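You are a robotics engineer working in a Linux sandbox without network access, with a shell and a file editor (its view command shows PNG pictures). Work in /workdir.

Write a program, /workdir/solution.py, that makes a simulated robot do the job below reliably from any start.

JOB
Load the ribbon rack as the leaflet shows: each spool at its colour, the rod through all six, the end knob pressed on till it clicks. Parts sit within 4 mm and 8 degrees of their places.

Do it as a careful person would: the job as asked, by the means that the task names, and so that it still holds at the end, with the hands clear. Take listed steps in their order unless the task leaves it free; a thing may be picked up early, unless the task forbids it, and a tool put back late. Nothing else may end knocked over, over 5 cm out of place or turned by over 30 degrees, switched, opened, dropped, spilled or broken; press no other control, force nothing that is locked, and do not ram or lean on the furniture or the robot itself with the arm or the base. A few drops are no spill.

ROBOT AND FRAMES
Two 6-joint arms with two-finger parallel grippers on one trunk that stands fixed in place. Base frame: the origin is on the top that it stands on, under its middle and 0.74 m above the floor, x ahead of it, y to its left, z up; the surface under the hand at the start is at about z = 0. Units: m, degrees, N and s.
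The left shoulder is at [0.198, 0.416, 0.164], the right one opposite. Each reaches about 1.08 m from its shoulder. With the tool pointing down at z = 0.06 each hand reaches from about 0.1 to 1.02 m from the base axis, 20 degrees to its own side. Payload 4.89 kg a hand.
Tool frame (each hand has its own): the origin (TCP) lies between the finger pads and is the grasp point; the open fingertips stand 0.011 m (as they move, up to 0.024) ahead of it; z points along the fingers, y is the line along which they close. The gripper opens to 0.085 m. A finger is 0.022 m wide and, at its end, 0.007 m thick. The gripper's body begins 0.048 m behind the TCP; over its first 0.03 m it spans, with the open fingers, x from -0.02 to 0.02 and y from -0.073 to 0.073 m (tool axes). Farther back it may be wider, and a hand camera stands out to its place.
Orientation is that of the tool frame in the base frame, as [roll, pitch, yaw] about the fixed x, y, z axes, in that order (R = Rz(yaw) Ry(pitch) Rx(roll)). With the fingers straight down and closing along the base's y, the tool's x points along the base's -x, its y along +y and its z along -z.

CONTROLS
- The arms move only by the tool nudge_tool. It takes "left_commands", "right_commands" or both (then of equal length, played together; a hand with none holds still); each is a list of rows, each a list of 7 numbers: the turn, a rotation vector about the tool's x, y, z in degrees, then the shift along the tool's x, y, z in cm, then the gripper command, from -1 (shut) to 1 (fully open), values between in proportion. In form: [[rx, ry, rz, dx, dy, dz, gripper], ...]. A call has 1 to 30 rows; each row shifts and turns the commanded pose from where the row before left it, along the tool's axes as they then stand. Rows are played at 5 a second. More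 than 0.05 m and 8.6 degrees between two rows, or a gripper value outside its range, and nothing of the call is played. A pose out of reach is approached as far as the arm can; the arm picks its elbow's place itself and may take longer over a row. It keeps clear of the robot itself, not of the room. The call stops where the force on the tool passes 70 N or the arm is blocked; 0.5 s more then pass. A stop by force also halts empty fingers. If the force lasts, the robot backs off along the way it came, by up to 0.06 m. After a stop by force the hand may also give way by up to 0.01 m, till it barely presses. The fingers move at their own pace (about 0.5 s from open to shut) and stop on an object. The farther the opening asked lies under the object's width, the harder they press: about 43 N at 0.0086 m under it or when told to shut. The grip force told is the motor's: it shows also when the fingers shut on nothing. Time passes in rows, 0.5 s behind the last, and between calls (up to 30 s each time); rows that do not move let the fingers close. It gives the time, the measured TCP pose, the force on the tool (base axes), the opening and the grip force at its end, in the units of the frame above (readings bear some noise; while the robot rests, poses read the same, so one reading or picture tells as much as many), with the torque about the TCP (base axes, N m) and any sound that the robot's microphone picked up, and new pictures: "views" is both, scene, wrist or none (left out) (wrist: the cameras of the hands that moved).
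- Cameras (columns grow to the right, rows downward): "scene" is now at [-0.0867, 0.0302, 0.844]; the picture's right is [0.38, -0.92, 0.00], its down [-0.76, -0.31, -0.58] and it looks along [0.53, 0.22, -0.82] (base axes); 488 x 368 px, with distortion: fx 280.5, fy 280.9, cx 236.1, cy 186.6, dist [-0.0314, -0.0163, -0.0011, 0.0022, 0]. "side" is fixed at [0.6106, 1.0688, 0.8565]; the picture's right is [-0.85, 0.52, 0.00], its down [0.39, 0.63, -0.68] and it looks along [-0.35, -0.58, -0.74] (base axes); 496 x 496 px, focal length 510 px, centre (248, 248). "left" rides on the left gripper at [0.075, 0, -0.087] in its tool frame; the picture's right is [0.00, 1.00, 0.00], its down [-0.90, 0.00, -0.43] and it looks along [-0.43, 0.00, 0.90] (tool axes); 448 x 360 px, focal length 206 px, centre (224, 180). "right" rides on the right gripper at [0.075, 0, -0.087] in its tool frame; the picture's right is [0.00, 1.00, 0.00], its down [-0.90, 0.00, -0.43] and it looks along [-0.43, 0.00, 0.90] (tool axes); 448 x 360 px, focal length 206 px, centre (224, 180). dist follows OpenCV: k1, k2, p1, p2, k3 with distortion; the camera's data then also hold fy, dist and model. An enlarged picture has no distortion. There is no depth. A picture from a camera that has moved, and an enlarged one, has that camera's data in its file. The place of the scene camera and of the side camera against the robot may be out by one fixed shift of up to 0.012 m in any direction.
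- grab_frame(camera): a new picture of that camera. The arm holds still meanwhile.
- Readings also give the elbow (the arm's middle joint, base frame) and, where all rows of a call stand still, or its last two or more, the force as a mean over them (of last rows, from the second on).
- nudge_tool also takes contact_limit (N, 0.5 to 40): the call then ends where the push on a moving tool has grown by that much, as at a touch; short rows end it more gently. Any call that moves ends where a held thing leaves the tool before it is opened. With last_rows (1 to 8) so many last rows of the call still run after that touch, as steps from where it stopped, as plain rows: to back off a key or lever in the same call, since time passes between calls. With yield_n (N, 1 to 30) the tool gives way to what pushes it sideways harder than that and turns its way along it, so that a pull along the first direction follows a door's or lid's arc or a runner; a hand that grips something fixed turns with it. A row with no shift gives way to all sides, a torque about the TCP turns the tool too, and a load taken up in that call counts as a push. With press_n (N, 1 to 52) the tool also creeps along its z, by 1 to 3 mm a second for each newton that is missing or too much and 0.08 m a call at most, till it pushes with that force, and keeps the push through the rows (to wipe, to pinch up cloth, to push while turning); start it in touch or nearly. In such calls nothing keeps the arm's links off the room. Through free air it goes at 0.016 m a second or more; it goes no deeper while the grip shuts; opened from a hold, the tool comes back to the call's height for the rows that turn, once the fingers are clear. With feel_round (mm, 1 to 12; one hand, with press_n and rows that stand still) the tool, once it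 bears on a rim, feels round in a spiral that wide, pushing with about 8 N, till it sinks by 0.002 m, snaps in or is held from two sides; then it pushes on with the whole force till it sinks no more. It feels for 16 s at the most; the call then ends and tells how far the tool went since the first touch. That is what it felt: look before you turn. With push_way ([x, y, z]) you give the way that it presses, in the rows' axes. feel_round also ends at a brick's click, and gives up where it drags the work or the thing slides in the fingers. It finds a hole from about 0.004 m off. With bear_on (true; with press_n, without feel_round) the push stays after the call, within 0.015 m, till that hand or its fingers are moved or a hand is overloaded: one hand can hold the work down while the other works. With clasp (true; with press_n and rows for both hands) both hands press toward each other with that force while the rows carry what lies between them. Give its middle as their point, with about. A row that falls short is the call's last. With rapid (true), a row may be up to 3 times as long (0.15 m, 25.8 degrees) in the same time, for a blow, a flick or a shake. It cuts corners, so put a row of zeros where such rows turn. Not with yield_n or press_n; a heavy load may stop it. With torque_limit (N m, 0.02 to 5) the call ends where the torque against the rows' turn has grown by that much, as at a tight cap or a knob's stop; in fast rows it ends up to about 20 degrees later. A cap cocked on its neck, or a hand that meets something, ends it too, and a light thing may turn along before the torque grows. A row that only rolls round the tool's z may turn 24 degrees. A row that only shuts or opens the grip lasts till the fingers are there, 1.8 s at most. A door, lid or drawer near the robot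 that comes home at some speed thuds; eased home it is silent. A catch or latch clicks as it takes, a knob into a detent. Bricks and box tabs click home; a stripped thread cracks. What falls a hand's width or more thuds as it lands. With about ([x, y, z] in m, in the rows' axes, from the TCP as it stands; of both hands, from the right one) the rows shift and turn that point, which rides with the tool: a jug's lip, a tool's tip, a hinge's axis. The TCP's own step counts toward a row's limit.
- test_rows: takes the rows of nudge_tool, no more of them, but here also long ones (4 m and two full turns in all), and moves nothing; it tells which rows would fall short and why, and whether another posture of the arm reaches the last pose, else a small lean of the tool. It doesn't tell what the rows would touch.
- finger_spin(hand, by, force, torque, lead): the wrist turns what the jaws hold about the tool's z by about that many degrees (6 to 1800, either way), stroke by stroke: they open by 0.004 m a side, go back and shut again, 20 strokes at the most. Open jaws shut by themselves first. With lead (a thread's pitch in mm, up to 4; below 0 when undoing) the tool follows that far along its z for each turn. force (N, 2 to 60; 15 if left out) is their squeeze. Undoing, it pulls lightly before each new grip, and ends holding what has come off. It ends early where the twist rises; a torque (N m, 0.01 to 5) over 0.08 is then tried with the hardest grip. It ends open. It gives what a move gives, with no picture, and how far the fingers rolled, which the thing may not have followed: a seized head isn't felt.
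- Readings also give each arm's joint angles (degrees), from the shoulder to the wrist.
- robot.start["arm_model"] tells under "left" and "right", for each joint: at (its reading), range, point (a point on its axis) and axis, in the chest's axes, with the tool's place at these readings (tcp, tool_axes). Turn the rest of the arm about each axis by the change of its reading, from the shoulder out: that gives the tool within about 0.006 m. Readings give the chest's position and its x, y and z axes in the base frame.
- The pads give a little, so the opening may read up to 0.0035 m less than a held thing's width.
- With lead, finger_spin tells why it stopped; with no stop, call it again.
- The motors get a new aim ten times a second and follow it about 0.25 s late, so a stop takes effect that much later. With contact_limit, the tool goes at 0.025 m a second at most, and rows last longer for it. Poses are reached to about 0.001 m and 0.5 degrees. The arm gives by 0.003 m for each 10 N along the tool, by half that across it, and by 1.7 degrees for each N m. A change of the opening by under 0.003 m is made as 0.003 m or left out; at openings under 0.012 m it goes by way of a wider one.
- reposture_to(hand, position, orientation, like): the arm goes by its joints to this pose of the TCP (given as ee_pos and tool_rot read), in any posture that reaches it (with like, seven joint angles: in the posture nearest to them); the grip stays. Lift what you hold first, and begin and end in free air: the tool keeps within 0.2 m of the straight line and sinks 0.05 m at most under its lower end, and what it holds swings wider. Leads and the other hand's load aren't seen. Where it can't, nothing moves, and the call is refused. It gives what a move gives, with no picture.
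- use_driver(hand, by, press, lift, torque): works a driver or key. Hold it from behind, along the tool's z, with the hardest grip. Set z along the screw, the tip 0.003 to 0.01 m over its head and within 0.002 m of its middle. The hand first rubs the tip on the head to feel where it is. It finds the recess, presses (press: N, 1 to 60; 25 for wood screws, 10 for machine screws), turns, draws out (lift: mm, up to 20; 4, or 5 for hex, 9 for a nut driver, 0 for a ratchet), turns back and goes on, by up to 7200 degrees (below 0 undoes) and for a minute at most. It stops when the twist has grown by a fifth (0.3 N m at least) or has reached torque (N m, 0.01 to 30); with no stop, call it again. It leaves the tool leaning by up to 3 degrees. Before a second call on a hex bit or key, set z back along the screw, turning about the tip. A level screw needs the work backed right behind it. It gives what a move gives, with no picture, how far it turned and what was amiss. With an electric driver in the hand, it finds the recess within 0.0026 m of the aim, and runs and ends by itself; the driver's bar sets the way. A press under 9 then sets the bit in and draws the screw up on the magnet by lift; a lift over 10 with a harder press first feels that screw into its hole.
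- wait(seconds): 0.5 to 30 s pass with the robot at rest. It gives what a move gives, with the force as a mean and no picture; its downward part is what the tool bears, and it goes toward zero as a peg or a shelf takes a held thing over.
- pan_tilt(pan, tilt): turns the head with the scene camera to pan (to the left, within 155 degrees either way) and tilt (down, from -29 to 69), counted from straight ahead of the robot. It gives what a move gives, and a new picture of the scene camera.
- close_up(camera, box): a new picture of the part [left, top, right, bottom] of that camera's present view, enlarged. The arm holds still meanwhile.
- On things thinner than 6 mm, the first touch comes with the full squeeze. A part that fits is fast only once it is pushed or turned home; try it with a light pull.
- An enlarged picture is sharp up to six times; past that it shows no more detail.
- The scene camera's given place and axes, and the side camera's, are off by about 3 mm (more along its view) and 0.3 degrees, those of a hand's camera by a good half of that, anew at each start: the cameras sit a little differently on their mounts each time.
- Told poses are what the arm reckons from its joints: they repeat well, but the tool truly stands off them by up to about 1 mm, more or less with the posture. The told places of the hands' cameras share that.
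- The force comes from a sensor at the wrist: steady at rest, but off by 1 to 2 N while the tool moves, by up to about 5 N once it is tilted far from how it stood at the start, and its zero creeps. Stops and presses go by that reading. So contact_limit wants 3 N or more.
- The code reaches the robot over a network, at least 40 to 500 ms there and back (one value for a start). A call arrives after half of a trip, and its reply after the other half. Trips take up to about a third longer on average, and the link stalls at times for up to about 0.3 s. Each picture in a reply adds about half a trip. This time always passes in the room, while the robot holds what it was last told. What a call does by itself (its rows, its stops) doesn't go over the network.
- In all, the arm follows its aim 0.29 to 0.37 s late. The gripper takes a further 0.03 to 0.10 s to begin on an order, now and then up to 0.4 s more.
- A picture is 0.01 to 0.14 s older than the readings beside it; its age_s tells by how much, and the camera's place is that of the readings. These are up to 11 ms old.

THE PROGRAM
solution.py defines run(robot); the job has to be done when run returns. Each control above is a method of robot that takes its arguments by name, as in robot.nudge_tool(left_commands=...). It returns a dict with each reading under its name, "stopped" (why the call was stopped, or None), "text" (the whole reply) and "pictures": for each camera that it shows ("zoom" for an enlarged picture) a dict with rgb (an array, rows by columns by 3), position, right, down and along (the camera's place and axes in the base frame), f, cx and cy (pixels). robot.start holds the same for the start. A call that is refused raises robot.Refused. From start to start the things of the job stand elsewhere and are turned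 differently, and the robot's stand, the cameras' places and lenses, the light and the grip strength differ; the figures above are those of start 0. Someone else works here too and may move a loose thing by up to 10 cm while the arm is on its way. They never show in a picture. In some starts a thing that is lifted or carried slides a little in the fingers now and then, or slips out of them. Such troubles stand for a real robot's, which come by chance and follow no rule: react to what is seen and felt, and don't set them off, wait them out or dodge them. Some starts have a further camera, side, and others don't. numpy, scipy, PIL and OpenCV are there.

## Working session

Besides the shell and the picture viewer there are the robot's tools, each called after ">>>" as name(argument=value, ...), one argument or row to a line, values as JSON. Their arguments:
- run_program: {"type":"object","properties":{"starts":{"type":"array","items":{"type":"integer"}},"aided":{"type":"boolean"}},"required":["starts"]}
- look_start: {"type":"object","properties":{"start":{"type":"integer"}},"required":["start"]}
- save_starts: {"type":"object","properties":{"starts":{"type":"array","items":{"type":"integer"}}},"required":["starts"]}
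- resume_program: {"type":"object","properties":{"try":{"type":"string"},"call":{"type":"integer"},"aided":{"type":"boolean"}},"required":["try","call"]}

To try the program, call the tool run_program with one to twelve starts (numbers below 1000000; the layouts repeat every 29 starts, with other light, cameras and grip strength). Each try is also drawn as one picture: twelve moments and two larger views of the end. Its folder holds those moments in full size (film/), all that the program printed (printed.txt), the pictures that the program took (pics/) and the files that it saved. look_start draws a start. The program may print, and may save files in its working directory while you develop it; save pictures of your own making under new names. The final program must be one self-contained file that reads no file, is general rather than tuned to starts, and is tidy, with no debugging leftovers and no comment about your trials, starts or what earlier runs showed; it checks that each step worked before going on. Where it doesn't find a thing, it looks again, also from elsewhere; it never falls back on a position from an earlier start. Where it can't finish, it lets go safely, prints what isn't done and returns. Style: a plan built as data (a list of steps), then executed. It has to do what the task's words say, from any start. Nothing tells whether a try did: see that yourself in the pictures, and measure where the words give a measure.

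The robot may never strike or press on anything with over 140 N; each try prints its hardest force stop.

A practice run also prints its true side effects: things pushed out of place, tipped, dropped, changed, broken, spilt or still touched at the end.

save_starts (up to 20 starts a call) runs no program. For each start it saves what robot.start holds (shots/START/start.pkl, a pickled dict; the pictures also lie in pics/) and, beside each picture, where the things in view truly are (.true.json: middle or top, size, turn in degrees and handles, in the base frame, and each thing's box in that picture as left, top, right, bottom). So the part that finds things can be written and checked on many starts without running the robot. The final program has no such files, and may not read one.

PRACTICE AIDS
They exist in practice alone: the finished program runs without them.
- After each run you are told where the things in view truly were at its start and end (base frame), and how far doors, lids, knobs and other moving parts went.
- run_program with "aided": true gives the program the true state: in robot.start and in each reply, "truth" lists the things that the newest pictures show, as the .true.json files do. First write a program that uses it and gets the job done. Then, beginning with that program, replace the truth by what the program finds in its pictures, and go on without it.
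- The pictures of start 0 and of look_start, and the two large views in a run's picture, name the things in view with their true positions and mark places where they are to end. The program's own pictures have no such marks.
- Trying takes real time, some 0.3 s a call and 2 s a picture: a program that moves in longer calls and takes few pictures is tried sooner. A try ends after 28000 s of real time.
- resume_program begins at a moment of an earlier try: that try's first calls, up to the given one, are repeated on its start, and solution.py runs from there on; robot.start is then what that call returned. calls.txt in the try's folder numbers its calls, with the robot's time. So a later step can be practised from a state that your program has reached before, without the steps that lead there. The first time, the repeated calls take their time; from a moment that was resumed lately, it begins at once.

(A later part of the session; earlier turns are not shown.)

```bash
cd /workdir && wc -l src/*.py && cat build.sh resume.sh && cat src/a_base.py
```

```text
  262 src/a_base.py
  106 src/b_arm.py
  224 src/c_body.py
  157 src/d_vision.py
  140 src/e_finders.py
  126 src/f_table.py
  239 src/g_planner.py
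  227 src/h_hands.py
  419 src/i_job.py
   41 src/j_plan.py
 1941 total
#!/bin/bash
# ./build.sh dev | final
cd /workdir
if [ "$1" = final ]; then cat src/*.py > solution.py; else cat src/*.py devwrap.py $2 > solution.py; fi
python3 -c "import ast;ast.parse(open('solution.py').read())" && wc -l solution.py
#!/bin/bash
# ./resume.sh RUN CALL [extra.py]: dev build that restores the state saved at that call
cd /workdir; ./build.sh dev $3
python3 -c "
import zlib,base64
print('_RESUME = %r' % base64.b64encode(zlib.compress(open('runs/$1/state_%03d.pkl' % $2,'rb').read())).decode())" >> solution.py
"""Load the ribbon rack: six spools at their colours, the rod through them, the end knob pressed on.

The hand cameras find every part and measure it again right before it is gripped or fitted.
A model of both arms and of the table decides which hand does a step and how it is held.
Poses are 4 x 4 matrices in the base frame; lengths are in metres, angles in degrees.
"""
import collections
import contextlib
import copy
import itertools
import math
import re

import cv2
import numpy as np
from scipy.spatial.transform import Rotation

MM = 0.001
UP = np.array([0.0, 0.0, 1.0])
HANDS = ("left", "right")
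OTHER = {"left": "right", "right": "left"}
COLOURS = ("red", "orange", "yellow", "green", "blue", "purple")

# The ranges of hue, saturation and brightness (the board's grey is 1) of each tint.
TINTS = {
    "red": ((340, 370), (0.35, 2), (0.08, 9)), "orange": ((11, 29), (0.53, 2), (0.15, 9)),
    "yellow": ((40, 72), (0.33, 2), (0.15, 9)), "green": ((90, 170), (0.2, 2), (0.08, 9)),
    "blue": ((195, 243), (0.28, 2), (0.08, 9)), "purple": ((252, 320), (0.2, 2), (0.08, 9)),
    "wood": ((27, 44), (0.24, 2), (0.33, 9)), "brown": ((4, 27), (0.24, 0.76), (0.06, 1.3)),
    "paper": ((-90, 450), (-1, 0.2), (1.25, 9)), "dark": ((-90, 450), (-1, 2), (0.001, 0.65))}

# The work board and the leaflet that leans on it.
BOARD_DEPTH, BOARD_WIDTH, BOARD_TOP = 0.52, 0.78, 9 * MM
LEAFLET_WIDTH, LEAFLET_LENGTH, LEAFLET_SLOPE = 0.42, 0.30, 63

# The rack's frame lies on the board under the rod's middle; x runs from red to purple.
SLOT_X = {colour: (i - 2.5) * 32.2 * MM for i, colour in enumerate(COLOURS)}
DOT_Y, DOT_Z, DOT_RADIUS = -42 * MM, 11.6 * MM, 6.9 * MM
PLATE_INNER, PLATE_OUTER, PLATE_TOP, PLATE_HALF_WIDTH = 95 * MM, 107 * MM, 62 * MM, 33 * MM
HOLE_Z, SEAT_Z, DIVIDER_TOP, RAIL_HALF_WIDTH = 44.3 * MM, 41.6 * MM, 30 * MM, 27 * MM

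# Round parts have z as their axis. The knob's z points out of its bore, the rod's out of its tip.
SPOOL_RADIUS, SPOOL_HALF, RING_OUTER, RING_INNER = 28 * MM, 13 * MM, 15 * MM, 9 * MM
KNOB_RADIUS, KNOB_HALF = 11 * MM, 11 * MM
KNOB_PROFILE = np.array([(-11, 7), (-7, 11), (10, 11), (11, 10)]) * MM
ROD_RADIUS, ROD_SHAFT, ROD_LENGTH, ROD_CONE, REST_AXIS_Z = 4.75 * MM, 227 * MM, 249 * MM, 9 * MM, 21 * MM

# The width at which each part is gripped, and how far the fingers open for it.
WIDTH = {"rack": 2 * RAIL_HALF_WIDTH, "rod": 2 * ROD_RADIUS, "knob": 2 * KNOB_RADIUS,
         **dict.fromkeys(COLOURS, 2 * SPOOL_RADIUS)}
OPENING = {"rack": 76 * MM, "rod": 30 * MM, "knob": 46 * MM, **dict.fromkeys(COLOURS, 76 * MM)}

# The gripper and its camera, in the tool frame.
FULL_OPENING, FINGER_HALF = 85 * MM, 11 * MM
CAMERA_PLACE, CLEAR_SIGHT = np.array([0.075, 0.0, -0.087]), np.array([-0.2, 0.0, 0.98])
CLEAR_SLOPES = np.array([(-0.55, -0.9), (0.25, 0.9)])


class Trouble(Exception):
    """A step did not work; the message says what was seen or felt."""


class NoRoom(Trouble):
    """No pose serves for what was to be done."""


def title(name):
    return f"{name} spool" if name in COLOURS else name


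# ---------------------------------------------------------------- geometry

def unit(v):
    return v / np.linalg.norm(v, axis=-1, keepdims=True)


def shift(x=0.0, y=0.0, z=0.0):
    pose = np.eye(4)
    pose[:3, 3] = x, y, z
    return pose


def turn(x=0.0, y=0.0, z=0.0):
    """The rotation by a rotation vector given in degrees."""
    pose = np.eye(4)
    pose[:3, :3] = Rotation.from_rotvec([x, y, z], degrees=True).as_matrix()
    return pose


def frame(origin, z, x=None):
    """The pose with this origin and z axis whose x axis lies nearest to x."""
    z = unit(np.asarray(z, float))
    x = np.eye(3)[np.argmin(np.abs(z))] if x is None else np.asarray(x, float)
    x = unit(x - z * (x @ z))
    pose = shift(*origin)
    pose[:3, :3] = np.column_stack([x, np.cross(z, x), z])
    return pose


def level(x, y, z, yaw):
    return shift(x, y, z) @ turn(z=yaw)


def downward(x, y, z, yaw=0.0, lean=0.0):
    """A tool pose that points down; a positive lean brings the camera to the upper side."""
    return level(x, y, z, yaw) @ turn(y=180 + lean)


def inverse(pose):
    return np.linalg.inv(pose)


def place(pose):
    return pose[..., :3, 3]


def axis(pose):
    return pose[..., :3, 2]


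def yaw_of(pose):
    return math.degrees(math.atan2(pose[1, 0], pose[0, 0]))


def apply(pose, points):
    return np.asarray(points) @ pose[:3, :3].T + pose[:3, 3]


def raised(pose, height):
    return shift(z=height) @ pose


def moved(pose, vector):
    return shift(*vector) @ pose


def distance(a, b):
    return float(np.linalg.norm(place(a) - place(b)))


def angle_between(a, b):
    return math.degrees(math.acos(np.clip(unit(a) @ unit(b), -1, 1)))


def rotation_between(a, b):
    """The rotation vector, in degrees and in a's axes, that turns pose a into pose b."""
    return Rotation.from_matrix(a[:3, :3].T @ b[:3, :3]).as_rotvec(degrees=True)


def straight(a, b, step=0.01, swing=5.0):
    """Evenly spaced poses from a (left out) to b."""
    rotation = rotation_between(a, b)
    count = max(1, math.ceil(distance(a, b) / step), math.ceil(np.linalg.norm(rotation) / swing))
    share = np.arange(1, count + 1)[:, None] / count
    poses = np.tile(np.eye(4), (count, 1, 1))
    poses[:, :3, :3] = a[:3, :3] @ Rotation.from_rotvec(share * rotation, degrees=True).as_matrix()
    poses[:, :3, 3] = place(a) + share * (place(b) - place(a))
    return poses


def middle_of(points):
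    return (points.min(0) + points.max(0)) / 2


def line(first, last, count):
    return np.linspace(first, last, count)


def circle(radius, z=0.0, count=48):
    angles = np.linspace(0, 2 * np.pi, count, endpoint=False)
    return np.column_stack([radius * np.cos(angles), radius * np.sin(angles), np.full(count, z)])


class Solid:
    """A box, or a cylinder about its own z, given by its pose and its half sizes."""

    def __init__(self, pose, half, is_round=False):
        self.pose, self.half, self.is_round = pose, np.array(half, float), is_round
        self.extent = np.abs(pose[:3, :3]) @ self.half

    def distance(self, points):
        local = np.abs((points - place(self.pose)) @ self.pose[:3, :3])
        if self.is_round:
            over = np.stack([np.hypot(local[..., 0], local[..., 1]) - self.half[0],
                             local[..., 2] - self.half[2]], -1)
        else:
            over = local - self.half
        return np.linalg.norm(np.maximum(over, 0), axis=-1) + np.minimum(over.max(-1), 0)

    def skin(self, step=0.012):
        """Points spread over the surface."""
        spans = [np.linspace(-h, h, math.ceil(2 * h / step) + 1) for h in self.half]
        if self.is_round:
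            count = max(6, math.ceil(2 * np.pi * self.half[0] / step))
            points = np.vstack([circle(self.half[0], z, count) for z in spans[2]])
        else:
            points = np.array(list(itertools.product(*spans)))
            points = points[np.isclose(np.abs(points), self.half).any(1)]
        return apply(self.pose, points)


def block(pose, xs, ys, zs):
    """The box that spans these ranges in the frame of the pose."""
    low, high = np.sort([xs, ys, zs], axis=1).T
    return Solid(pose @ shift(*(low + high) / 2), (high - low) / 2)


def drum(pose, radius, zs):
    """The cylinder about the pose's z that spans this range."""
    return Solid(pose @ shift(z=sum(zs) / 2), (radius, radius, abs(zs[1] - zs[0]) / 2), True)


def solids_of(name, pose):
    """The simple bodies that stand for a part."""
    if name in COLOURS:
        return [drum(pose, SPOOL_RADIUS, (-SPOOL_HALF, SPOOL_HALF))]
    if name == "knob":
        return [drum(pose, KNOB_RADIUS, (-KNOB_HALF, KNOB_HALF))]
    if name == "rod":
        return [drum(pose, ROD_RADIUS, (-ROD_SHAFT, 0)), drum(pose, KNOB_RADIUS, (-ROD_LENGTH, -ROD_SHAFT))]
    if name == "rest":
        posts = [block(pose, (-0.016, 0.016), (s * 0.07, s * 0.085), (0, 0.022)) for s in (-1, 1)]
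        return posts + [block(pose, (-0.016, 0.016), (-0.085, 0.085), (0, 0.005))]
    plates = [block(pose, (s * PLATE_INNER, s * PLATE_OUTER), (-PLATE_HALF_WIDTH, PLATE_HALF_WIDTH),
                    (DOT_Z, PLATE_TOP)) for s in (-1, 1)]
    return plates + [block(pose, (-0.115, 0.115), (-0.051, 0.041), (0, DOT_Z)),
                     block(pose, (-PLATE_INNER, PLATE_INNER), (-RAIL_HALF_WIDTH, RAIL_HALF_WIDTH),
                           (DOT_Z, DIVIDER_TOP))]


def room_around(balls, solids, enough=0.04):
    """For each set of balls (..., count, 4), its least distance from the solids, up to `enough`."""
    flat = balls.reshape(-1, 4)
    room = np.full(len(flat), enough)
    for solid in solids:
        low = np.flatnonzero(flat[:, 2] - flat[:, 3] < solid.pose[2, 3] + solid.extent[2] + enough)
        offset = np.abs(flat[low, :2] - solid.pose[:2, 3]) - solid.extent[:2]
        near = low[offset.max(1) - flat[low, 3] < enough]
        room[near] = np.minimum(room[near], solid.distance(flat[near, :3]) - flat[near, 3])
    return room.reshape(balls.shape[:-1]).min(-1)


def room_between(a, b):
    """The least distance between two sets of balls (..., count, 4)."""
    squares = ((a[..., :3] ** 2).sum(-1)[..., :, None] + (b[..., :3] ** 2).sum(-1)[..., None, :]
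               - 2 * a[..., :3] @ np.swapaxes(b[..., :3], -1, -2))
    return (np.sqrt(np.maximum(squares, 0)) - a[..., :, None, 3] - b[..., None, :, 3]).min((-1, -2))


def as_balls(points, radius=0.0):
    points = np.asarray(points, float)
    return np.concatenate([points, np.full(points.shape[:-1] + (1,), radius)], -1)


def balls_of(name, pose):
    return as_balls(np.vstack([solid.skin() for solid in solids_of(name, pose)]))


def carried(poses, balls):
    """Balls given in a moving frame, at each of its poses."""
    centres = balls[:, :3] @ np.swapaxes(poses[:, :3, :3], 1, 2) + poses[:, None, :3, 3]
    return np.concatenate([centres, np.broadcast_to(balls[:, 3:], centres.shape[:2] + (1,))], -1)
```

```bash
cd /workdir && cat src/h_hands.py
```

```text
# ---------------------------------------------------------------- moving about, looking, taking and setting down

def around(pose, margin):
    """The x range and y range around a pose."""
    return tuple((middle - margin, middle + margin) for middle in place(pose)[:2])


def key_points(name, pose):
    """Points that a picture of the part has to hold."""
    if name == "rack":
        return apply(pose, [(SLOT_X[colour], DOT_Y, DOT_Z) for colour in COLOURS])
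    return np.vstack([solid.skin(0.03) for solid in solids_of(name, pose)])


def above(point):
    """A cost for a camera's place that grows with its distance from the upright through the point."""
    return lambda camera: 20 * math.dist(camera[:2], point[:2])


class Worker:
    """The robot at its table: what every step of the job is made of."""

    ARM_GAP, TOUCH = 0.04, 5.0

    def __init__(self, robot):
        self.body, self.table = Body(robot), Table()
        self.eyes, self.planner = Eyes(self.body), Planner(self.body, self.table)
        self.taken_at, self.way_out = {}, {}

    # Moving about.

    def travel(self, hand, goal, then=(), other_stays=False):
        """Take the hand to the goal, with the other arm clear of it there and at the poses that follow."""
        body, other = self.body, OTHER[hand]
        needed = body.outline(hand, np.array([goal, *then])).reshape(-1, 4)
        if not other_stays and room_between(needed, body.standing(other)) < self.ARM_GAP:
            self.park(other, needed)
        legs = body.route(hand, goal, self.table.solids(), body.standing(other))
        if legs is None and not other_stays:
            self.park(other, np.vstack([needed, body.standing(hand)]))
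            legs = body.route(hand, goal, self.table.solids(), body.standing(other))
        if legs is None:
            raise Trouble(f"the {hand} hand finds no free way")
        body.follow(hand, legs)

    def park(self, hand, needed):
        """Take the arm up and away from the balls that mark the room needed."""
        body, arm = self.body, self.body.arms[hand]
        now, solids = arm.joints(body.aim[hand]), self.table.solids()
        joints = np.array([(pan, lift, elbow, lift + elbow, 90, np.clip(now[5], -120, 120))
                           for pan in range(-105, 31, 15) for lift, elbow in ((0, 88), (-25, 105), (-15, 70))], float)
        poses = arm.poses(joints)
        gaps = np.array([room_between(balls, needed) for balls in body.outline(hand, poses)])
        merits = np.minimum(gaps, 0.2) - np.abs(joints - now).max(1) / 1500
        for i in np.argsort(-merits)[:8]:
            legs = body.route(hand, poses[i], solids, body.standing(OTHER[hand])) if gaps[i] > 0.01 else None
            if legs is not None:
                return body.follow(hand, legs)
        raise Trouble(f"the {hand} arm cannot get out of the way")

    def rise(self, hand, height):
        self.body.slide(hand, raised(self.body.aim[hand], height), 0.02)

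    def approach(self, hand, goal):
        """Go straight to the goal, where nothing should be touched."""
        if self.body.feel(hand, goal, self.TOUCH):
            raise Trouble(f"the {hand} hand touched something on its way in")
        self.body.expect_free(hand, None)

    def settle(self, hand, goal, tolerance=0.4 * MM, point=(0, 0, 0)):
        """Trim the aim until this point of the tool frame reads as standing where the goal has it."""
        for _ in range(3):
            miss = apply(goal, point) - apply(self.body.pose(hand), point)
            if np.linalg.norm(miss) < tolerance:
                return
            self.approach(hand, moved(self.body.aim[hand], 0.7 * miss))

    def way_to(self, hand, goal, direction):
        """How far the hand still is from the goal along a direction."""
        return (place(goal) - place(self.body.pose(hand))) @ direction

    # Looking.

    def face(self, points, reach, other_stays=False, **options):
        """Bring a camera to where it sees the points. Returns its hand."""
        body, middle = self.body, middle_of(points)
        if other_stays:
            options["others"] = body.standing(OTHER[options["hands"][0]])
        hand, pose = self.planner.view(points, reach, **options)
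        width = min(0.15, np.linalg.norm(points - middle, axis=1).max())
        sight = line((*middle, width), (*apply(pose, CAMERA_PLACE), 0.03), 6)
        if not other_stays and room_between(sight, body.standing(OTHER[hand])) < 0:
            self.park(OTHER[hand], np.vstack([sight, body.outline(hand, pose[None])[0]]))
        self.travel(hand, pose, other_stays=other_stays)
        return hand

    def look(self, points, reach, **options):
        """An enlarged picture of the points from a place chosen for it."""
        return self.eyes.close(self.face(points, reach, **options), points)

    def locate(self, name, pictures, area):
        table = self.table
        if name == "rack":
            return find_rack(pictures, area)
        if name == "rod":
            return find_rod(pictures, area)
        has_head = name == "knob" and ("rod" in table.loose or "rod" in table.fitted)
        heads = [place(table.pose("rod") @ ROD_HEAD)] if has_head else []
        return find_round(name, pictures, area, table.floor, heads, table.loose.get(name))

    def measure(self, hand, name):
        """Look at a loose part from where the hand stands. Returns how far it lies from where it was thought."""
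        before = self.table.pose(name)
        middle = before @ shift(z=-ROD_LENGTH / 2) if name == "rod" else before
        pose = self.locate(name, [self.eyes.close(hand, key_points(name, before))], around(middle, 0.012))
        if pose is None:
            pose = self.locate(name, [self.eyes.wide(hand)], around(middle, 0.12))
        if pose is None:
            raise Trouble(f"the {title(name)} is not where it was")
        if name in COLOURS or name == "knob":
            sign = math.copysign(1, axis(pose) @ axis(before)) if name in COLOURS else 1
            spin = before[:3, 0] if abs(axis(pose) @ before[:3, 0]) < 0.9 else None
            pose = frame(place(pose), sign * axis(pose), spin)
        self.table.loose[name] = pose
        return np.linalg.norm(key_points(name, pose) - key_points(name, before), axis=1).max()

    def inspect(self, name, reach=0.22, **options):
        """Bring a camera over a loose part and measure it."""
        for _ in range(3):
            hand = self.face(key_points(name, self.table.pose(name)), reach, **options)
            if self.measure(hand, name) < 0.012:
                return
        raise Trouble(f"the {title(name)} does not stay in place")

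    def refit_rack(self, pictures, dots=3):
        """Measure the rack in pictures that show at least so many of its dots. Returns how far it had moved."""
        before = self.table.pose("rack")
        freedom = (5 * MM, 5 * MM, 0.5 * MM * (len(pictures) > 1), 0, 0, 3)
        pose, found, _ = fit(pictures, shapes_of("rack"), raised(before, BOARD_TOP - before[2, 3]), freedom, 6 * MM)
        if np.sum(np.greater(found, 0.6)) < dots:
            raise Trouble("the rack is not where it was")
        self.table.loose["rack"] = pose
        return np.linalg.norm(key_points("rack", pose) - key_points("rack", before), axis=1).max()

    def refit_held(self, hand, picture):
        """Measure how a spool or the knob lies in the fingers."""
        tool, (name, held) = self.body.pose(hand), self.body.held[hand]
        pose, found, _ = fit([picture], shapes_of(name), tool @ held, (3 * MM, 0.5 * MM, 2 * MM, 0, 4, 0.5),
                             WIDTH[name] / 5, tool[:3, :3])
        if max(found) < (0.4 if name == "knob" else 0.6):
            raise Trouble(f"the {title(name)} does not lie in the fingers as it was taken")
        self.body.hold(hand, name, inverse(tool) @ pose)

    # Taking and setting down.

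    def take(self, hand, name, grip, look=True):
        """Grip a part at the planned pose. Returns False if the part has been moved and a new plan is due."""
        body, grip = self.body, inverse(self.table.pose(name)) @ grip
        body.set_opening(hand, OPENING[name])
        planned = self.table.pose(name) @ grip
        self.travel(hand, raised(planned, Planner.HOVER), [planned])
        if look and self.measure(hand, name) > 6 * MM:
            return False
        goal = self.table.pose(name) @ grip
        self.approach(hand, raised(goal, 0.06))
        self.approach(hand, goal)
        self.settle(hand, goal, 0.8 * MM)
        self.shut(hand, name)
        self.taken_at[hand] = body.aim[hand]
        body.hold(hand, name, inverse(body.pose(hand)) @ self.table.loose.pop(name))
        return True

    def shut(self, hand, name):
        reached = self.body.set_opening(hand, 0.0)
        if not -3.5 * MM < reached - WIDTH[name] < 2 * MM:
            raise Trouble(f"the {hand} fingers shut to {reached / MM:.0f} mm, not to {WIDTH[name] / MM:.0f} mm")

    def release(self, hand, opening):
        """Open the fingers. Returns the pose of what they held."""
        pose = self.body.pose(hand) @ self.body.held[hand][1]
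        self.body.forget(hand)
        self.body.set_opening(hand, opening)
        return pose

    def set_down(self, hand, goal, slack=0.012):
        """Lower the held part until it bears, within `slack` of the goal's height, let go of it and rise."""
        body, (name, _) = self.body, self.body.held[hand]
        self.travel(hand, raised(goal, 0.025), [goal, raised(goal, Planner.HOVER)])
        if not body.feel(hand, raised(goal, 8 * MM), 4.0):
            body.feel(hand, raised(goal, -8 * MM), 4.0, 2 * MM)
        if self.way_to(hand, goal, -UP) > slack:
            raise Trouble(f"something lies where the {title(name)} was to stand")
        self.table.loose[name] = self.release(hand, OPENING[name])
        body.slide(hand, raised(body.aim[hand], 0.015), 5 * MM)
        self.rise(hand, Planner.HOVER - 0.015)

    def let_go(self):
        """Back each hand out of the work, raise it and put back what it still holds."""
        body = self.body
        body.call("wait", seconds=1.0)
        with contextlib.suppress(Trouble):
            body.check_grips()
        for hand in HANDS:
            if not body.held[hand] and body.asked[hand] == 0 and body.opening(hand) > 2 * MM:
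                body.set_opening(hand, min(body.opening(hand) + 0.016, FULL_OPENING))
            if hand in self.way_out and body.feel(hand, self.way_out.pop(hand), 20.0) and body.held[hand]:
                self.release(hand, OPENING[body.held[hand][0]])
            body.feel(hand, raised(body.aim[hand], np.clip(0.2 - body.aim[hand][2, 3], 0, 0.07)), 15.0)
        for hand in HANDS:
            with contextlib.suppress(Trouble):
                if body.held[hand]:
                    self.set_down(hand, self.taken_at[hand], np.inf)
            if body.held[hand]:
                body.feel(hand, raised(body.aim[hand], -body.aim[hand][2, 3]), 4.0)
                self.release(hand, OPENING[body.held[hand][0]])
                self.rise(hand, Planner.HOVER)

    def withdraw(self):
        """Take both hands high and away from the board."""
        body = self.body
        middle = (0.4, 0.0, 0.0) if self.table.board is None else place(self.table.board)
        for hand in HANDS:
            self.park(hand, np.vstack([body.standing(OTHER[hand]), (*middle, 0.15)]))
            if not body.held[hand]:
                body.set_opening(hand, FULL_OPENING)
```

```bash
cd /workdir && cat src/i_job.py src/j_plan.py
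```

```text
# ---------------------------------------------------------------- the steps of the job

class Job(Worker):
    """Each step looks at how things stand, does what is left of it and checks the result."""

    HELD_PRESS, MOST_PRESS = 25.0, 55.0

    def undone(self):
        """What the job still lacks, in words."""
        fitted = self.table.fitted
        lacks = [f"the {colour} spool is not in its slot" for colour in COLOURS if colour not in fitted]
        lacks += ["the rod is not through"] * int(self.table.rod_out() > 2.5 * MM)
        return lacks + ["the knob has not clicked onto the rod"] * ("knob" not in fitted or not self.body.clicked)

    # Finding things.

    def find_work(self):
        body, table = self.body, self.table
        if table.board is not None:
            return
        body.play({hand: straight(aim, raised(aim, max(0.0, 0.4 - aim[2, 3])), 0.04) for hand, aim in body.aim.items()})
        pictures = []
        for x, y in ((0.3, 0.35), (0.34, 0.15), (0.26, 0.5)):
            for hand, side in (("right", -1), ("left", 1)):
                self.travel(hand, downward(x, side * y, 0.4))
                pictures.append(self.eyes.wide(hand))
            board = find_board(pictures)
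            leaflet = None if board is None else find_leaflet(pictures, board)
            if leaflet is not None:
                table.board, table.leaflet = board, leaflet
                return
        raise Trouble("the board and its leaflet are not to be seen")

    def overviews(self):
        """Ever more pictures of the board, from straight above and then from other sides, with the area to search."""
        (front, back), _ = self.table.area(0.06)
        corners = np.array([(x, y, 0) for x in (-0.175, 0.175) for y in (-0.225, 0.225)])
        rounds = ((0, 0, 0.2, 0.06), (180, 15, 0.3, 0.06), (90, 0, 0.12, 0.15), (-90, 0, 0.4, 0.3))
        for yaw, lean, spread, margin in rounds:
            pictures = []
            for y in (-spread, spread):
                middle = ((front + back) / 2, self.table.board[1, 3] + y, BOARD_TOP)
                with contextlib.suppress(NoRoom):
                    hand = self.face(middle + corners, 0.44, yaws=yaw + np.array([0, -25, 25]), leans=(lean,))
                    pictures.append(self.eyes.close(hand, middle + corners) if margin < 0.1 else self.eyes.wide(hand))
            if pictures:
                yield pictures, self.table.area(margin)

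    def seek(self, names):
        """Look over the table until all the named parts are found."""
        table, missing = self.table, list(names)
        table.surveyed = False
        for pictures, area in self.overviews():
            for name in list(missing):
                pose = self.locate(name, pictures, area)
                if pose is not None:
                    table.loose[name] = pose
                    missing.remove(name)
            if not missing:
                return
        raise Trouble(f"the {title(missing[0])} is not to be seen")

    def calibrate(self, hand):
        """Learn how the hand's camera sits on its mount, from the rack's dots seen from all sides."""
        if hand in self.eyes.checked:
            return
        self.inspect("rack", 0.26, hands=[hand])
        rack = self.table.pose("rack")
        dots, pictures = key_points("rack", rack), []
        options = self.planner.views(hand, dots, 0.24, range(0, 360, 15), (0, -25, 25))
        for yaw in (-135, -45, 45, 135):
            wanted = downward(0, 0, 0, yaw)
            pose, = self.planner.cheapest([(cost + np.linalg.norm(rotation_between(pose, wanted)) / 25, pose)
                                           for cost, pose in options], "look at the rack")
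            self.travel(hand, pose)
            pictures.append(self.eyes.close(hand, dots))
        rack, found, mount = fit(pictures, shapes_of("rack"), rack, (0.01, 0.01, 0.5 * MM, 0, 0, 3), 6 * MM,
                                 mount_freedom=(2 * MM,) * 3 + (0.2,) * 3)
        if np.mean(found) < 0.7:
            raise Trouble("the views of the rack do not agree")
        self.table.loose["rack"], self.eyes.mount[hand] = rack, mount
        self.eyes.checked.add(hand)

    def find_rack(self):
        self.seek(["rack"])

    def find_parts(self):
        """See what is in the rack and find every other part."""
        table = self.table
        self.review_slots()
        if "rest" in table.loose and "rod" not in table.loose and "knob" not in table.fitted:
            self.review_rod()
        missing = [name for name in ("rod", "knob", *COLOURS) if name not in table.fitted]
        if missing:
            self.seek(missing)
        if "rest" not in table.loose:
            rod = table.pose("rod")
            x, y, _ = place(rod @ shift(z=-ROD_LENGTH / 2))
            table.loose["rest"] = frame((x, y, BOARD_TOP), UP, np.cross(axis(rod), UP))
        table.surveyed = True

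    def review_slots(self):
        """See from above which spools sit in their slots."""
        table = self.table
        rack = table.pose("rack")
        points = np.vstack([key_points("rack", rack)] + [key_points(name, rack @ seat(name)) for name in COLOURS])
        picture = self.look(points, 0.27, dislike=above(apply(rack, [0, -0.03, 0])))
        self.refit_rack([picture])
        rack = table.pose("rack")
        for colour in COLOURS:
            pose, found, _ = fit([picture], shapes_of(colour, 1), rack @ seat(colour),
                                 (2 * MM, 2 * MM, MM, 0, 3, 3), 5 * MM, rack[:3, :3])
            if found[0] > 0.4 and distance(pose, rack @ seat(colour)) < 4.5 * MM:
                table.fitted[colour] = seat(colour)
                table.loose.pop(colour, None)
            elif "rod" not in table.fitted:
                table.fitted.pop(colour, None)

    def review_rod(self, other_stays=False):
        """See with the right hand's camera whether the rod is in the rack, and how far."""
        table = self.table
        rack, out = table.pose("rack"), min(table.rod_out(), 0.15)
        head = rack @ ROD_HOME @ shift(z=-out) @ ROD_HEAD
        picture = self.look(np.vstack([key_points("knob", head @ shift(z=-0.02)), key_points("rack", rack)[2:]]), 0.24,
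                            hands=["right"], other_stays=other_stays,
                            dislike=above(apply(rack, [PLATE_OUTER + 0.02, -0.03, 0])))
        self.refit_rack([picture])
        rack = table.pose("rack")
        guesses = [rack @ ROD_HOME @ shift(z=-z) for z in np.arange(0, out + 0.03, 0.01)]
        rod = find_on_axis("rod", [picture], guesses, rack)
        if rod is None:
            table.fitted.pop("rod", None)
        else:
            table.fitted["rod"] = inverse(rack) @ rod
            table.loose.pop("rod", None)

    # The rack and the spools.

    def turn_rack(self):
        """Stand the empty rack across the board, its purple end to the right, where both ends can be reached."""
        for _ in range(4):
            move = None if self.table.fitted else self.planner.rack_move()
            if move is None:
                return
            hand, grip, goal = move
            if self.take(hand, "rack", grip):
                self.rise(hand, 0.02)
                self.set_down(hand, goal)
            self.inspect("rack")
        raise Trouble("the rack does not come to stand where both its ends can be reached")

    def pick_up(self, name, ways):
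        """Take a spool or the knob in a way that leads to its place; while there is none, set it on its rim."""
        for _ in range(6):
            options = ways()
            if options:
                hand, grip = self.planner.cheapest(options, f"take the {title(name)}")
                if self.take(hand, name, grip):
                    self.rise(hand, 0.03)
                    return hand
            else:
                hand, grip, stand = self.planner.standing_up(name)
                if self.take(hand, name, grip):
                    self.rise(hand, 0.035)
                    self.set_down(hand, stand)
        raise Trouble(f"the {title(name)} does not stay in place")

    def load_spool(self, colour):
        """Stand the spool on its rim, take it from above and lower it into the slot at its dot."""
        body, table = self.body, self.table
        if colour in table.fitted:
            return
        hand = self.pick_up(colour, lambda: self.planner.seatings(colour))
        if not any(self.lower_spool(hand, colour) for _ in range(4)):
            raise Trouble(f"the {colour} spool does not go down into its slot")
        self.release(hand, 0.068)
        table.fitted[colour] = seat(colour)
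        body.slide(hand, raised(body.aim[hand], 0.03), 0.01)
        self.rise(hand, 0.05)

    def lower_spool(self, hand, colour):
        """Measure the held spool and the rack in one picture and lower the spool. Returns whether it is seated."""
        body, table = self.body, self.table
        over = self.planner.over_slot(colour, table.pose("rack"))
        self.travel(hand, raised(over, 0.074), [over])
        tool, dots = body.pose(hand), key_points("rack", table.pose("rack"))
        near = dots[np.argsort(np.linalg.norm(dots - place(tool @ shift(0.045)), axis=1))[:4]]
        picture = self.eyes.close(hand, np.vstack([near, key_points(colour, tool @ body.held[hand][1])]), 8 * MM)
        self.refit_held(hand, picture)
        if self.refit_rack([picture], 2) > 5 * MM:
            return False
        rack, (_, held) = table.pose("rack"), body.held[hand]
        goal = with_part_at(frame(place(rack @ seat(colour)), over[:3, 0] @ rack[:3, 0] * rack[:3, 0]),
                            frame(place(held), axis(held) * axis(held)[0]))
        clear_of_plate = moved(goal, 1.5 * MM * goal[:3, 0] * (colour in ("red", "purple")))
        self.approach(hand, raised(clear_of_plate, 0.06))
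        if not body.feel(hand, raised(clear_of_plate, 0.021), 4.0):
            self.settle(hand, raised(goal, 0.021))
            body.feel(hand, raised(body.aim[hand], -0.026), 4.0, 2.5 * MM)
        if self.way_to(hand, goal, -UP) < 3 * MM:
            return True
        body.slide(hand, raised(body.aim[hand], 0.06), 0.015)
        return False

    def check_spools(self):
        if "rod" not in self.table.fitted:
            self.review_slots()
        for colour in COLOURS:
            if colour not in self.table.fitted:
                raise Trouble(f"the {colour} spool does not sit in its slot")

    # The rod.

    def start_rod(self):
        """Take the rod by its shaft and slide its first half in from the purple end."""
        table, planner = self.table, self.planner
        if "rod" in table.fitted:
            return
        heading = yaw_of(frame((0, 0, 0), UP, axis(table.pose("rod"))))
        self.inspect("rod", 0.24, hands=["right"], yaws=heading + np.array([-110, -90, -70, 70, 90, 110]))
        rod, rack = table.pose("rod"), table.pose("rack")
        costs = [(planner.cost("right", [planner.rod_grip(rod, sign), *planner.threading(rack, sign)],
                               [OPENING["rod"]], ["rod"]).sum(), sign) for sign in (1, -1)]
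        sign, = planner.cheapest(costs, "take the rod")
        self.take("right", "rod", planner.rod_grip(rod, sign), look=False)
        self.rise("right", 0.03)
        if not any(self.insert_rod(sign, drop) for drop in (0.5 * MM, 2 * MM, -MM)):
            raise Trouble("the rod does not slide in")
        table.fitted["rod"] = inverse(table.pose("rack")) @ self.release("right", OPENING["rod"])
        self.way_out.clear()
        self.rise("right", 0.05)

    def insert_rod(self, sign, drop):
        """Slide the held rod in, this much under the holes' middle. Returns whether it went in."""
        body = self.body
        self.line_up_rod(sign)
        self.brace_rack()
        rack, (_, held) = self.table.pose("rack"), body.held["right"]
        before = with_part_at(raised(rack @ on_rod_axis(PLATE_OUTER + 4 * MM), -drop), held)
        inside = moved(before, -(Planner.ROD_FIRST_DEPTH + 4 * MM) * rack[:3, 0])
        self.way_out["right"] = moved(before, 0.016 * rack[:3, 0])
        if not body.feel("right", before, self.TOUCH):
            self.settle("right", before, 0.6 * MM, place(held))
            body.feel("right", moved(body.aim["right"], place(inside) - place(before)), 8.0)
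        if self.way_to("right", inside, -rack[:3, 0]) < 0.02:
            return True
        body.slide("right", self.way_out["right"], 8 * MM)
        self.way_out.clear()
        self.unbrace_rack()
        return False

    def line_up_rod(self, sign):
        """Hold the rod before the purple plate and measure it against the rack with the other hand's camera."""
        body, table = self.body, self.table
        rack = table.pose("rack")
        before, inside = self.planner.threading(rack, sign)
        self.travel("right", raised(before, 0.03), [before, inside])
        self.approach("right", before)
        tool = body.pose("right")
        rod = tool @ body.held["right"][1]
        shaft = apply(rod, line((0, 0, -0.13), (0, 0, 0), 8))
        wood = solids_of("rest", table.pose("rest")) + solids_of("rack", rack)

        def dislike(camera):
            sight = unit(shaft - camera)
            behind = as_balls(line(shaft + 0.01 * sight, shaft + 0.08 * sight, 8).reshape(-1, 3))
            return 3 * np.abs(sight @ axis(rod)).mean() + 2 * (room_around(behind, wood) < 0.012)

        pictures = [self.look(np.vstack([shaft, key_points("rack", rack)[2:]]), 0.22, hands=["left"], other_stays=True,
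                              dislike=dislike, yaws=range(0, 360, 15), leans=leans)
                    for leans in ((0, 12), (-25, -35, 50, 60))]
        self.refit_rack(pictures, 4)
        rod, found, _ = fit(pictures, lambda _: [("wood", 1, rod_end(0.13)), ("wood", 1, rod_end(0.02))], rod,
                            (5 * MM, 3 * MM, 8 * MM, 0.7, 3, 0), 0.012, frame(place(rod), axis(rod), UP)[:3, :3])
        if np.mean(found) < 0.5:
            raise Trouble("the rod does not lie in the fingers as it was taken")
        body.hold("right", "rod", inverse(tool) @ rod)

    def brace_rack(self):
        """Set the left fingers behind the red plate, on both sides of its hole, unless they are there."""
        rack = self.table.pose("rack")
        brace, clear = (moved(self.planner.brace(rack), -gap * rack[:3, 0]) for gap in (1.5 * MM, 9.5 * MM))
        if distance(self.body.aim["left"], brace) > 8 * MM:
            self.body.set_opening("left", OPENING["rod"])
            self.travel("left", raised(clear, Planner.HOVER), [clear], other_stays=True)
            self.approach("left", clear)
            self.body.feel("left", brace, self.TOUCH, 2 * MM)

    def unbrace_rack(self):
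        self.body.slide("left", moved(self.body.aim["left"], -8 * MM * self.table.pose("rack")[:3, 0]), 4 * MM)
        self.rise("left", Planner.HOVER)

    def push_rod(self):
        """Take the rod by its head and push it on, held level, until the head lies on the purple plate."""
        body, table = self.body, self.table
        if table.rod_out() < 2.5 * MM:
            return
        self.brace_rack()
        self.review_rod(other_stays=True)
        rack, grip = table.pose("rack"), self.planner.head_grip(table.pose("rod"))
        body.set_opening("right", OPENING["knob"])
        self.travel("right", raised(grip, 0.05), [grip], other_stays=True)
        self.approach("right", grip)
        self.settle("right", grip, 0.6 * MM)
        self.shut("right", "knob")
        inward = -rack[:3, 0]
        home, aim = (moved(pose, table.rod_out() * inward) for pose in (body.pose("right"), body.aim["right"]))
        for aside, drop in ((0, 0.5), (0, 1.5), (0, -1), (1, 0.5), (-1, 0.5), (0, 2.5)):
            goal = moved(aim, rack[:3, :3] @ [-4 * MM, aside * MM, -drop * MM])
            body.feel("right", goal, 12.0)
            out = self.way_to("right", home, inward)
            table.fitted["rod"] = ROD_HOME @ shift(z=-max(out, 0))
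            if out < 1.5 * MM:
                break
            body.slide("right", moved(goal, -(out + 0.012) * inward), 5 * MM)
        body.set_opening("right", OPENING["knob"])
        self.unbrace_rack()
        self.rise("right", Planner.HOVER)
        self.review_rod()
        if table.rod_out() > 2.5 * MM:
            raise Trouble("the rod's head does not lie on the purple plate")

    # The knob.

    def fit_knob(self):
        """Press the knob onto the rod's tip, with the right fingers behind the rod's head, until it clicks."""
        body, table = self.body, self.table
        if "knob" in table.fitted:
            return
        self.pick_up("knob", self.planner.knob_grips)
        self.back_rod()
        body.clicked = False
        if not any(self.offer_knob(drop) for drop in (0, 1.5 * MM, -1.5 * MM)):
            raise Trouble("the knob does not go onto the rod")
        self.squeeze(self.HELD_PRESS)
        self.release("left", WIDTH["knob"] + 8 * MM)
        if not body.clicked:
            self.push_knob()
        if not body.clicked:
            raise Trouble("the knob does not click")
        table.fitted["knob"] = KNOB_HOME
        body.expect_free("left", body.play({hand: straight(body.aim[hand], self.way_out.pop(hand)) for hand in HANDS}))
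        for hand in HANDS:
            self.rise(hand, Planner.HOVER)

    def back_rod(self):
        """Set the shut right fingers behind the rod's head."""
        body, table = self.body, self.table
        body.set_opening("right", OPENING["rod"])
        self.review_rod()
        if table.rod_out() > 4 * MM:
            raise Trouble("the rod has slid back")
        rack, end = table.pose("rack"), place(ROD_HOME)[0] + ROD_LENGTH
        behind = self.planner.backstop(rack, end + 0.012)
        body.set_opening("right", 0.0)
        self.travel("right", raised(behind, Planner.HOVER), [behind])
        self.approach("right", behind)
        self.way_out["right"] = behind
        body.feel("right", self.planner.backstop(rack, end + 0.5 * MM), self.TOUCH, 2 * MM)

    def offer_knob(self, drop):
        """Slide the knob onto the rod's tip, this much under the hole's middle. Returns whether it went on."""
        body, table = self.body, self.table
        if "left" in self.way_out:
            body.slide("left", self.way_out.pop("left"), 5 * MM)
        dots = key_points("rack", table.pose("rack"))[:4]
        self.refit_rack([self.look(dots, 0.24, hands=["left"], other_stays=True)])
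        knob = raised(table.pose("rack") @ KNOB_HOME, -drop)
        far = with_part_at(knob @ shift(z=-0.03), body.held["left"][1])
        self.travel("left", raised(far, 0.03), [far], other_stays=True)
        self.refit_held("left", self.eyes.close("left", key_points("knob", body.pose("left") @ body.held["left"][1])))
        held = body.held["left"][1]
        far, near, home = (with_part_at(knob @ shift(z=-gap), held) for gap in (0.03, 0.018, 0))
        self.approach("left", far)
        self.way_out["left"] = far
        self.approach("left", near)
        self.settle("left", near, 0.4 * MM, place(held))
        body.feel("left", moved(body.aim["left"], place(home) - place(near)), 4.0, 2 * MM)
        return self.way_to("left", home, axis(knob)) < 7 * MM

    def squeeze(self, most):
        """Move the hands toward each other until the knob clicks or they press so hard; ease off where they stand."""
        body, along = self.body, self.table.pose("rack")[:3, 0]
        aims, poses, unloaded = dict(body.aim), {hand: body.pose(hand) for hand in HANDS}, body.force("left")
        for _ in range(25):
            steps = {"left": 1.2 * MM * along, "right": -0.8 * MM * along}
            stopped = body.play({hand: [moved(body.aim[hand], steps[hand])] for hand in HANDS})
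            if body.clicked or stopped or (unloaded - body.force("left")) @ along > most:
                break
        eased = {hand: moved(aims[hand], -self.way_to(hand, poses[hand], along) * along) for hand in HANDS}
        body.play({hand: straight(body.aim[hand], eased[hand], 3 * MM) for hand in HANDS})

    def push_knob(self):
        """Press the knob, which hangs on the rod's tip, home with the corners of the shut left fingers."""
        body, knob = self.body, self.table.pose("rack") @ KNOB_HOME
        lean = angle_between(axis(body.aim["left"]), axis(knob))
        behind, home = (with_part_at(knob, inverse(leaning_grip(KNOB_HALF, 0.0, lean, WIDTH["knob"] + gap)))
                        for gap in (8 * MM, 0))
        self.way_out["left"] = behind
        body.slide("left", behind, 8 * MM)
        body.set_opening("left", 0.0)
        self.settle("left", behind)
        body.feel("left", moved(body.aim["left"], place(home) - place(behind)), 4.0, 2 * MM)
        self.squeeze(self.MOST_PRESS)

    def check_knob(self):
        """See that the knob sits on the rod, against the red plate."""
        table = self.table
        rack = table.pose("rack")
        picture = self.look(np.vstack([key_points("knob", rack @ KNOB_HOME), key_points("rack", rack)[:4]]), 0.22,
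                            dislike=above(apply(rack, [-PLATE_OUTER - 0.02, -0.03, 0])))
        self.refit_rack([picture])
        rack = table.pose("rack")
        knob = find_on_axis("knob", [picture], [rack @ KNOB_HOME], rack)
        if knob is None or distance(knob, rack @ KNOB_HOME) > 4 * MM:
            table.fitted.pop("knob")
            raise Trouble("the knob does not sit against the red plate")


# ---------------------------------------------------------------- the plan

Step = collections.namedtuple("Step", "what action arguments", defaults=[()])

PLAN = [
    Step("find the board", Job.find_work),
    Step("find the rack", Job.find_rack),
    *[Step(f"check the {hand} camera", Job.calibrate, [hand]) for hand in HANDS],
    Step("find the parts", Job.find_parts),
    Step("stand the rack where both ends can be reached", Job.turn_rack),
    *[Step(f"put the {colour} spool at its dot", Job.load_spool, [colour]) for colour in COLOURS],
    Step("check the six spools", Job.check_spools),
    Step("start the rod in the purple end", Job.start_rod),
    Step("push the rod through", Job.push_rod),
    Step("press the knob on at the red end", Job.fit_knob),
    Step("check the knob", Job.check_knob),
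    Step("take the hands clear", Job.withdraw),
]
RETREAT = [Step("let go", Job.let_go), Step("take the hands clear", Job.withdraw)]
ATTEMPTS = 4


def run(robot):
    """Work through the plan. After a trouble, retreat and go through it again: finished steps pass at once."""
    job, steps = Job(robot), collections.deque(PLAN)
    failures = collections.Counter()
    while steps:
        step = steps.popleft()
        try:
            step.action(job, *step.arguments)
        except Trouble as trouble:
            print(f"Could not {step.what}: {trouble}.")
            failures[step.what] += 1
            if max(failures.values()) < ATTEMPTS:
                steps = collections.deque(RETREAT + PLAN)
            elif failures[step.what] == ATTEMPTS:
                steps = collections.deque(RETREAT)
    undone = job.undone()
    print("Not done: " + "; ".join(undone) + "." if undone else "The rack is loaded and the knob has clicked.")
```

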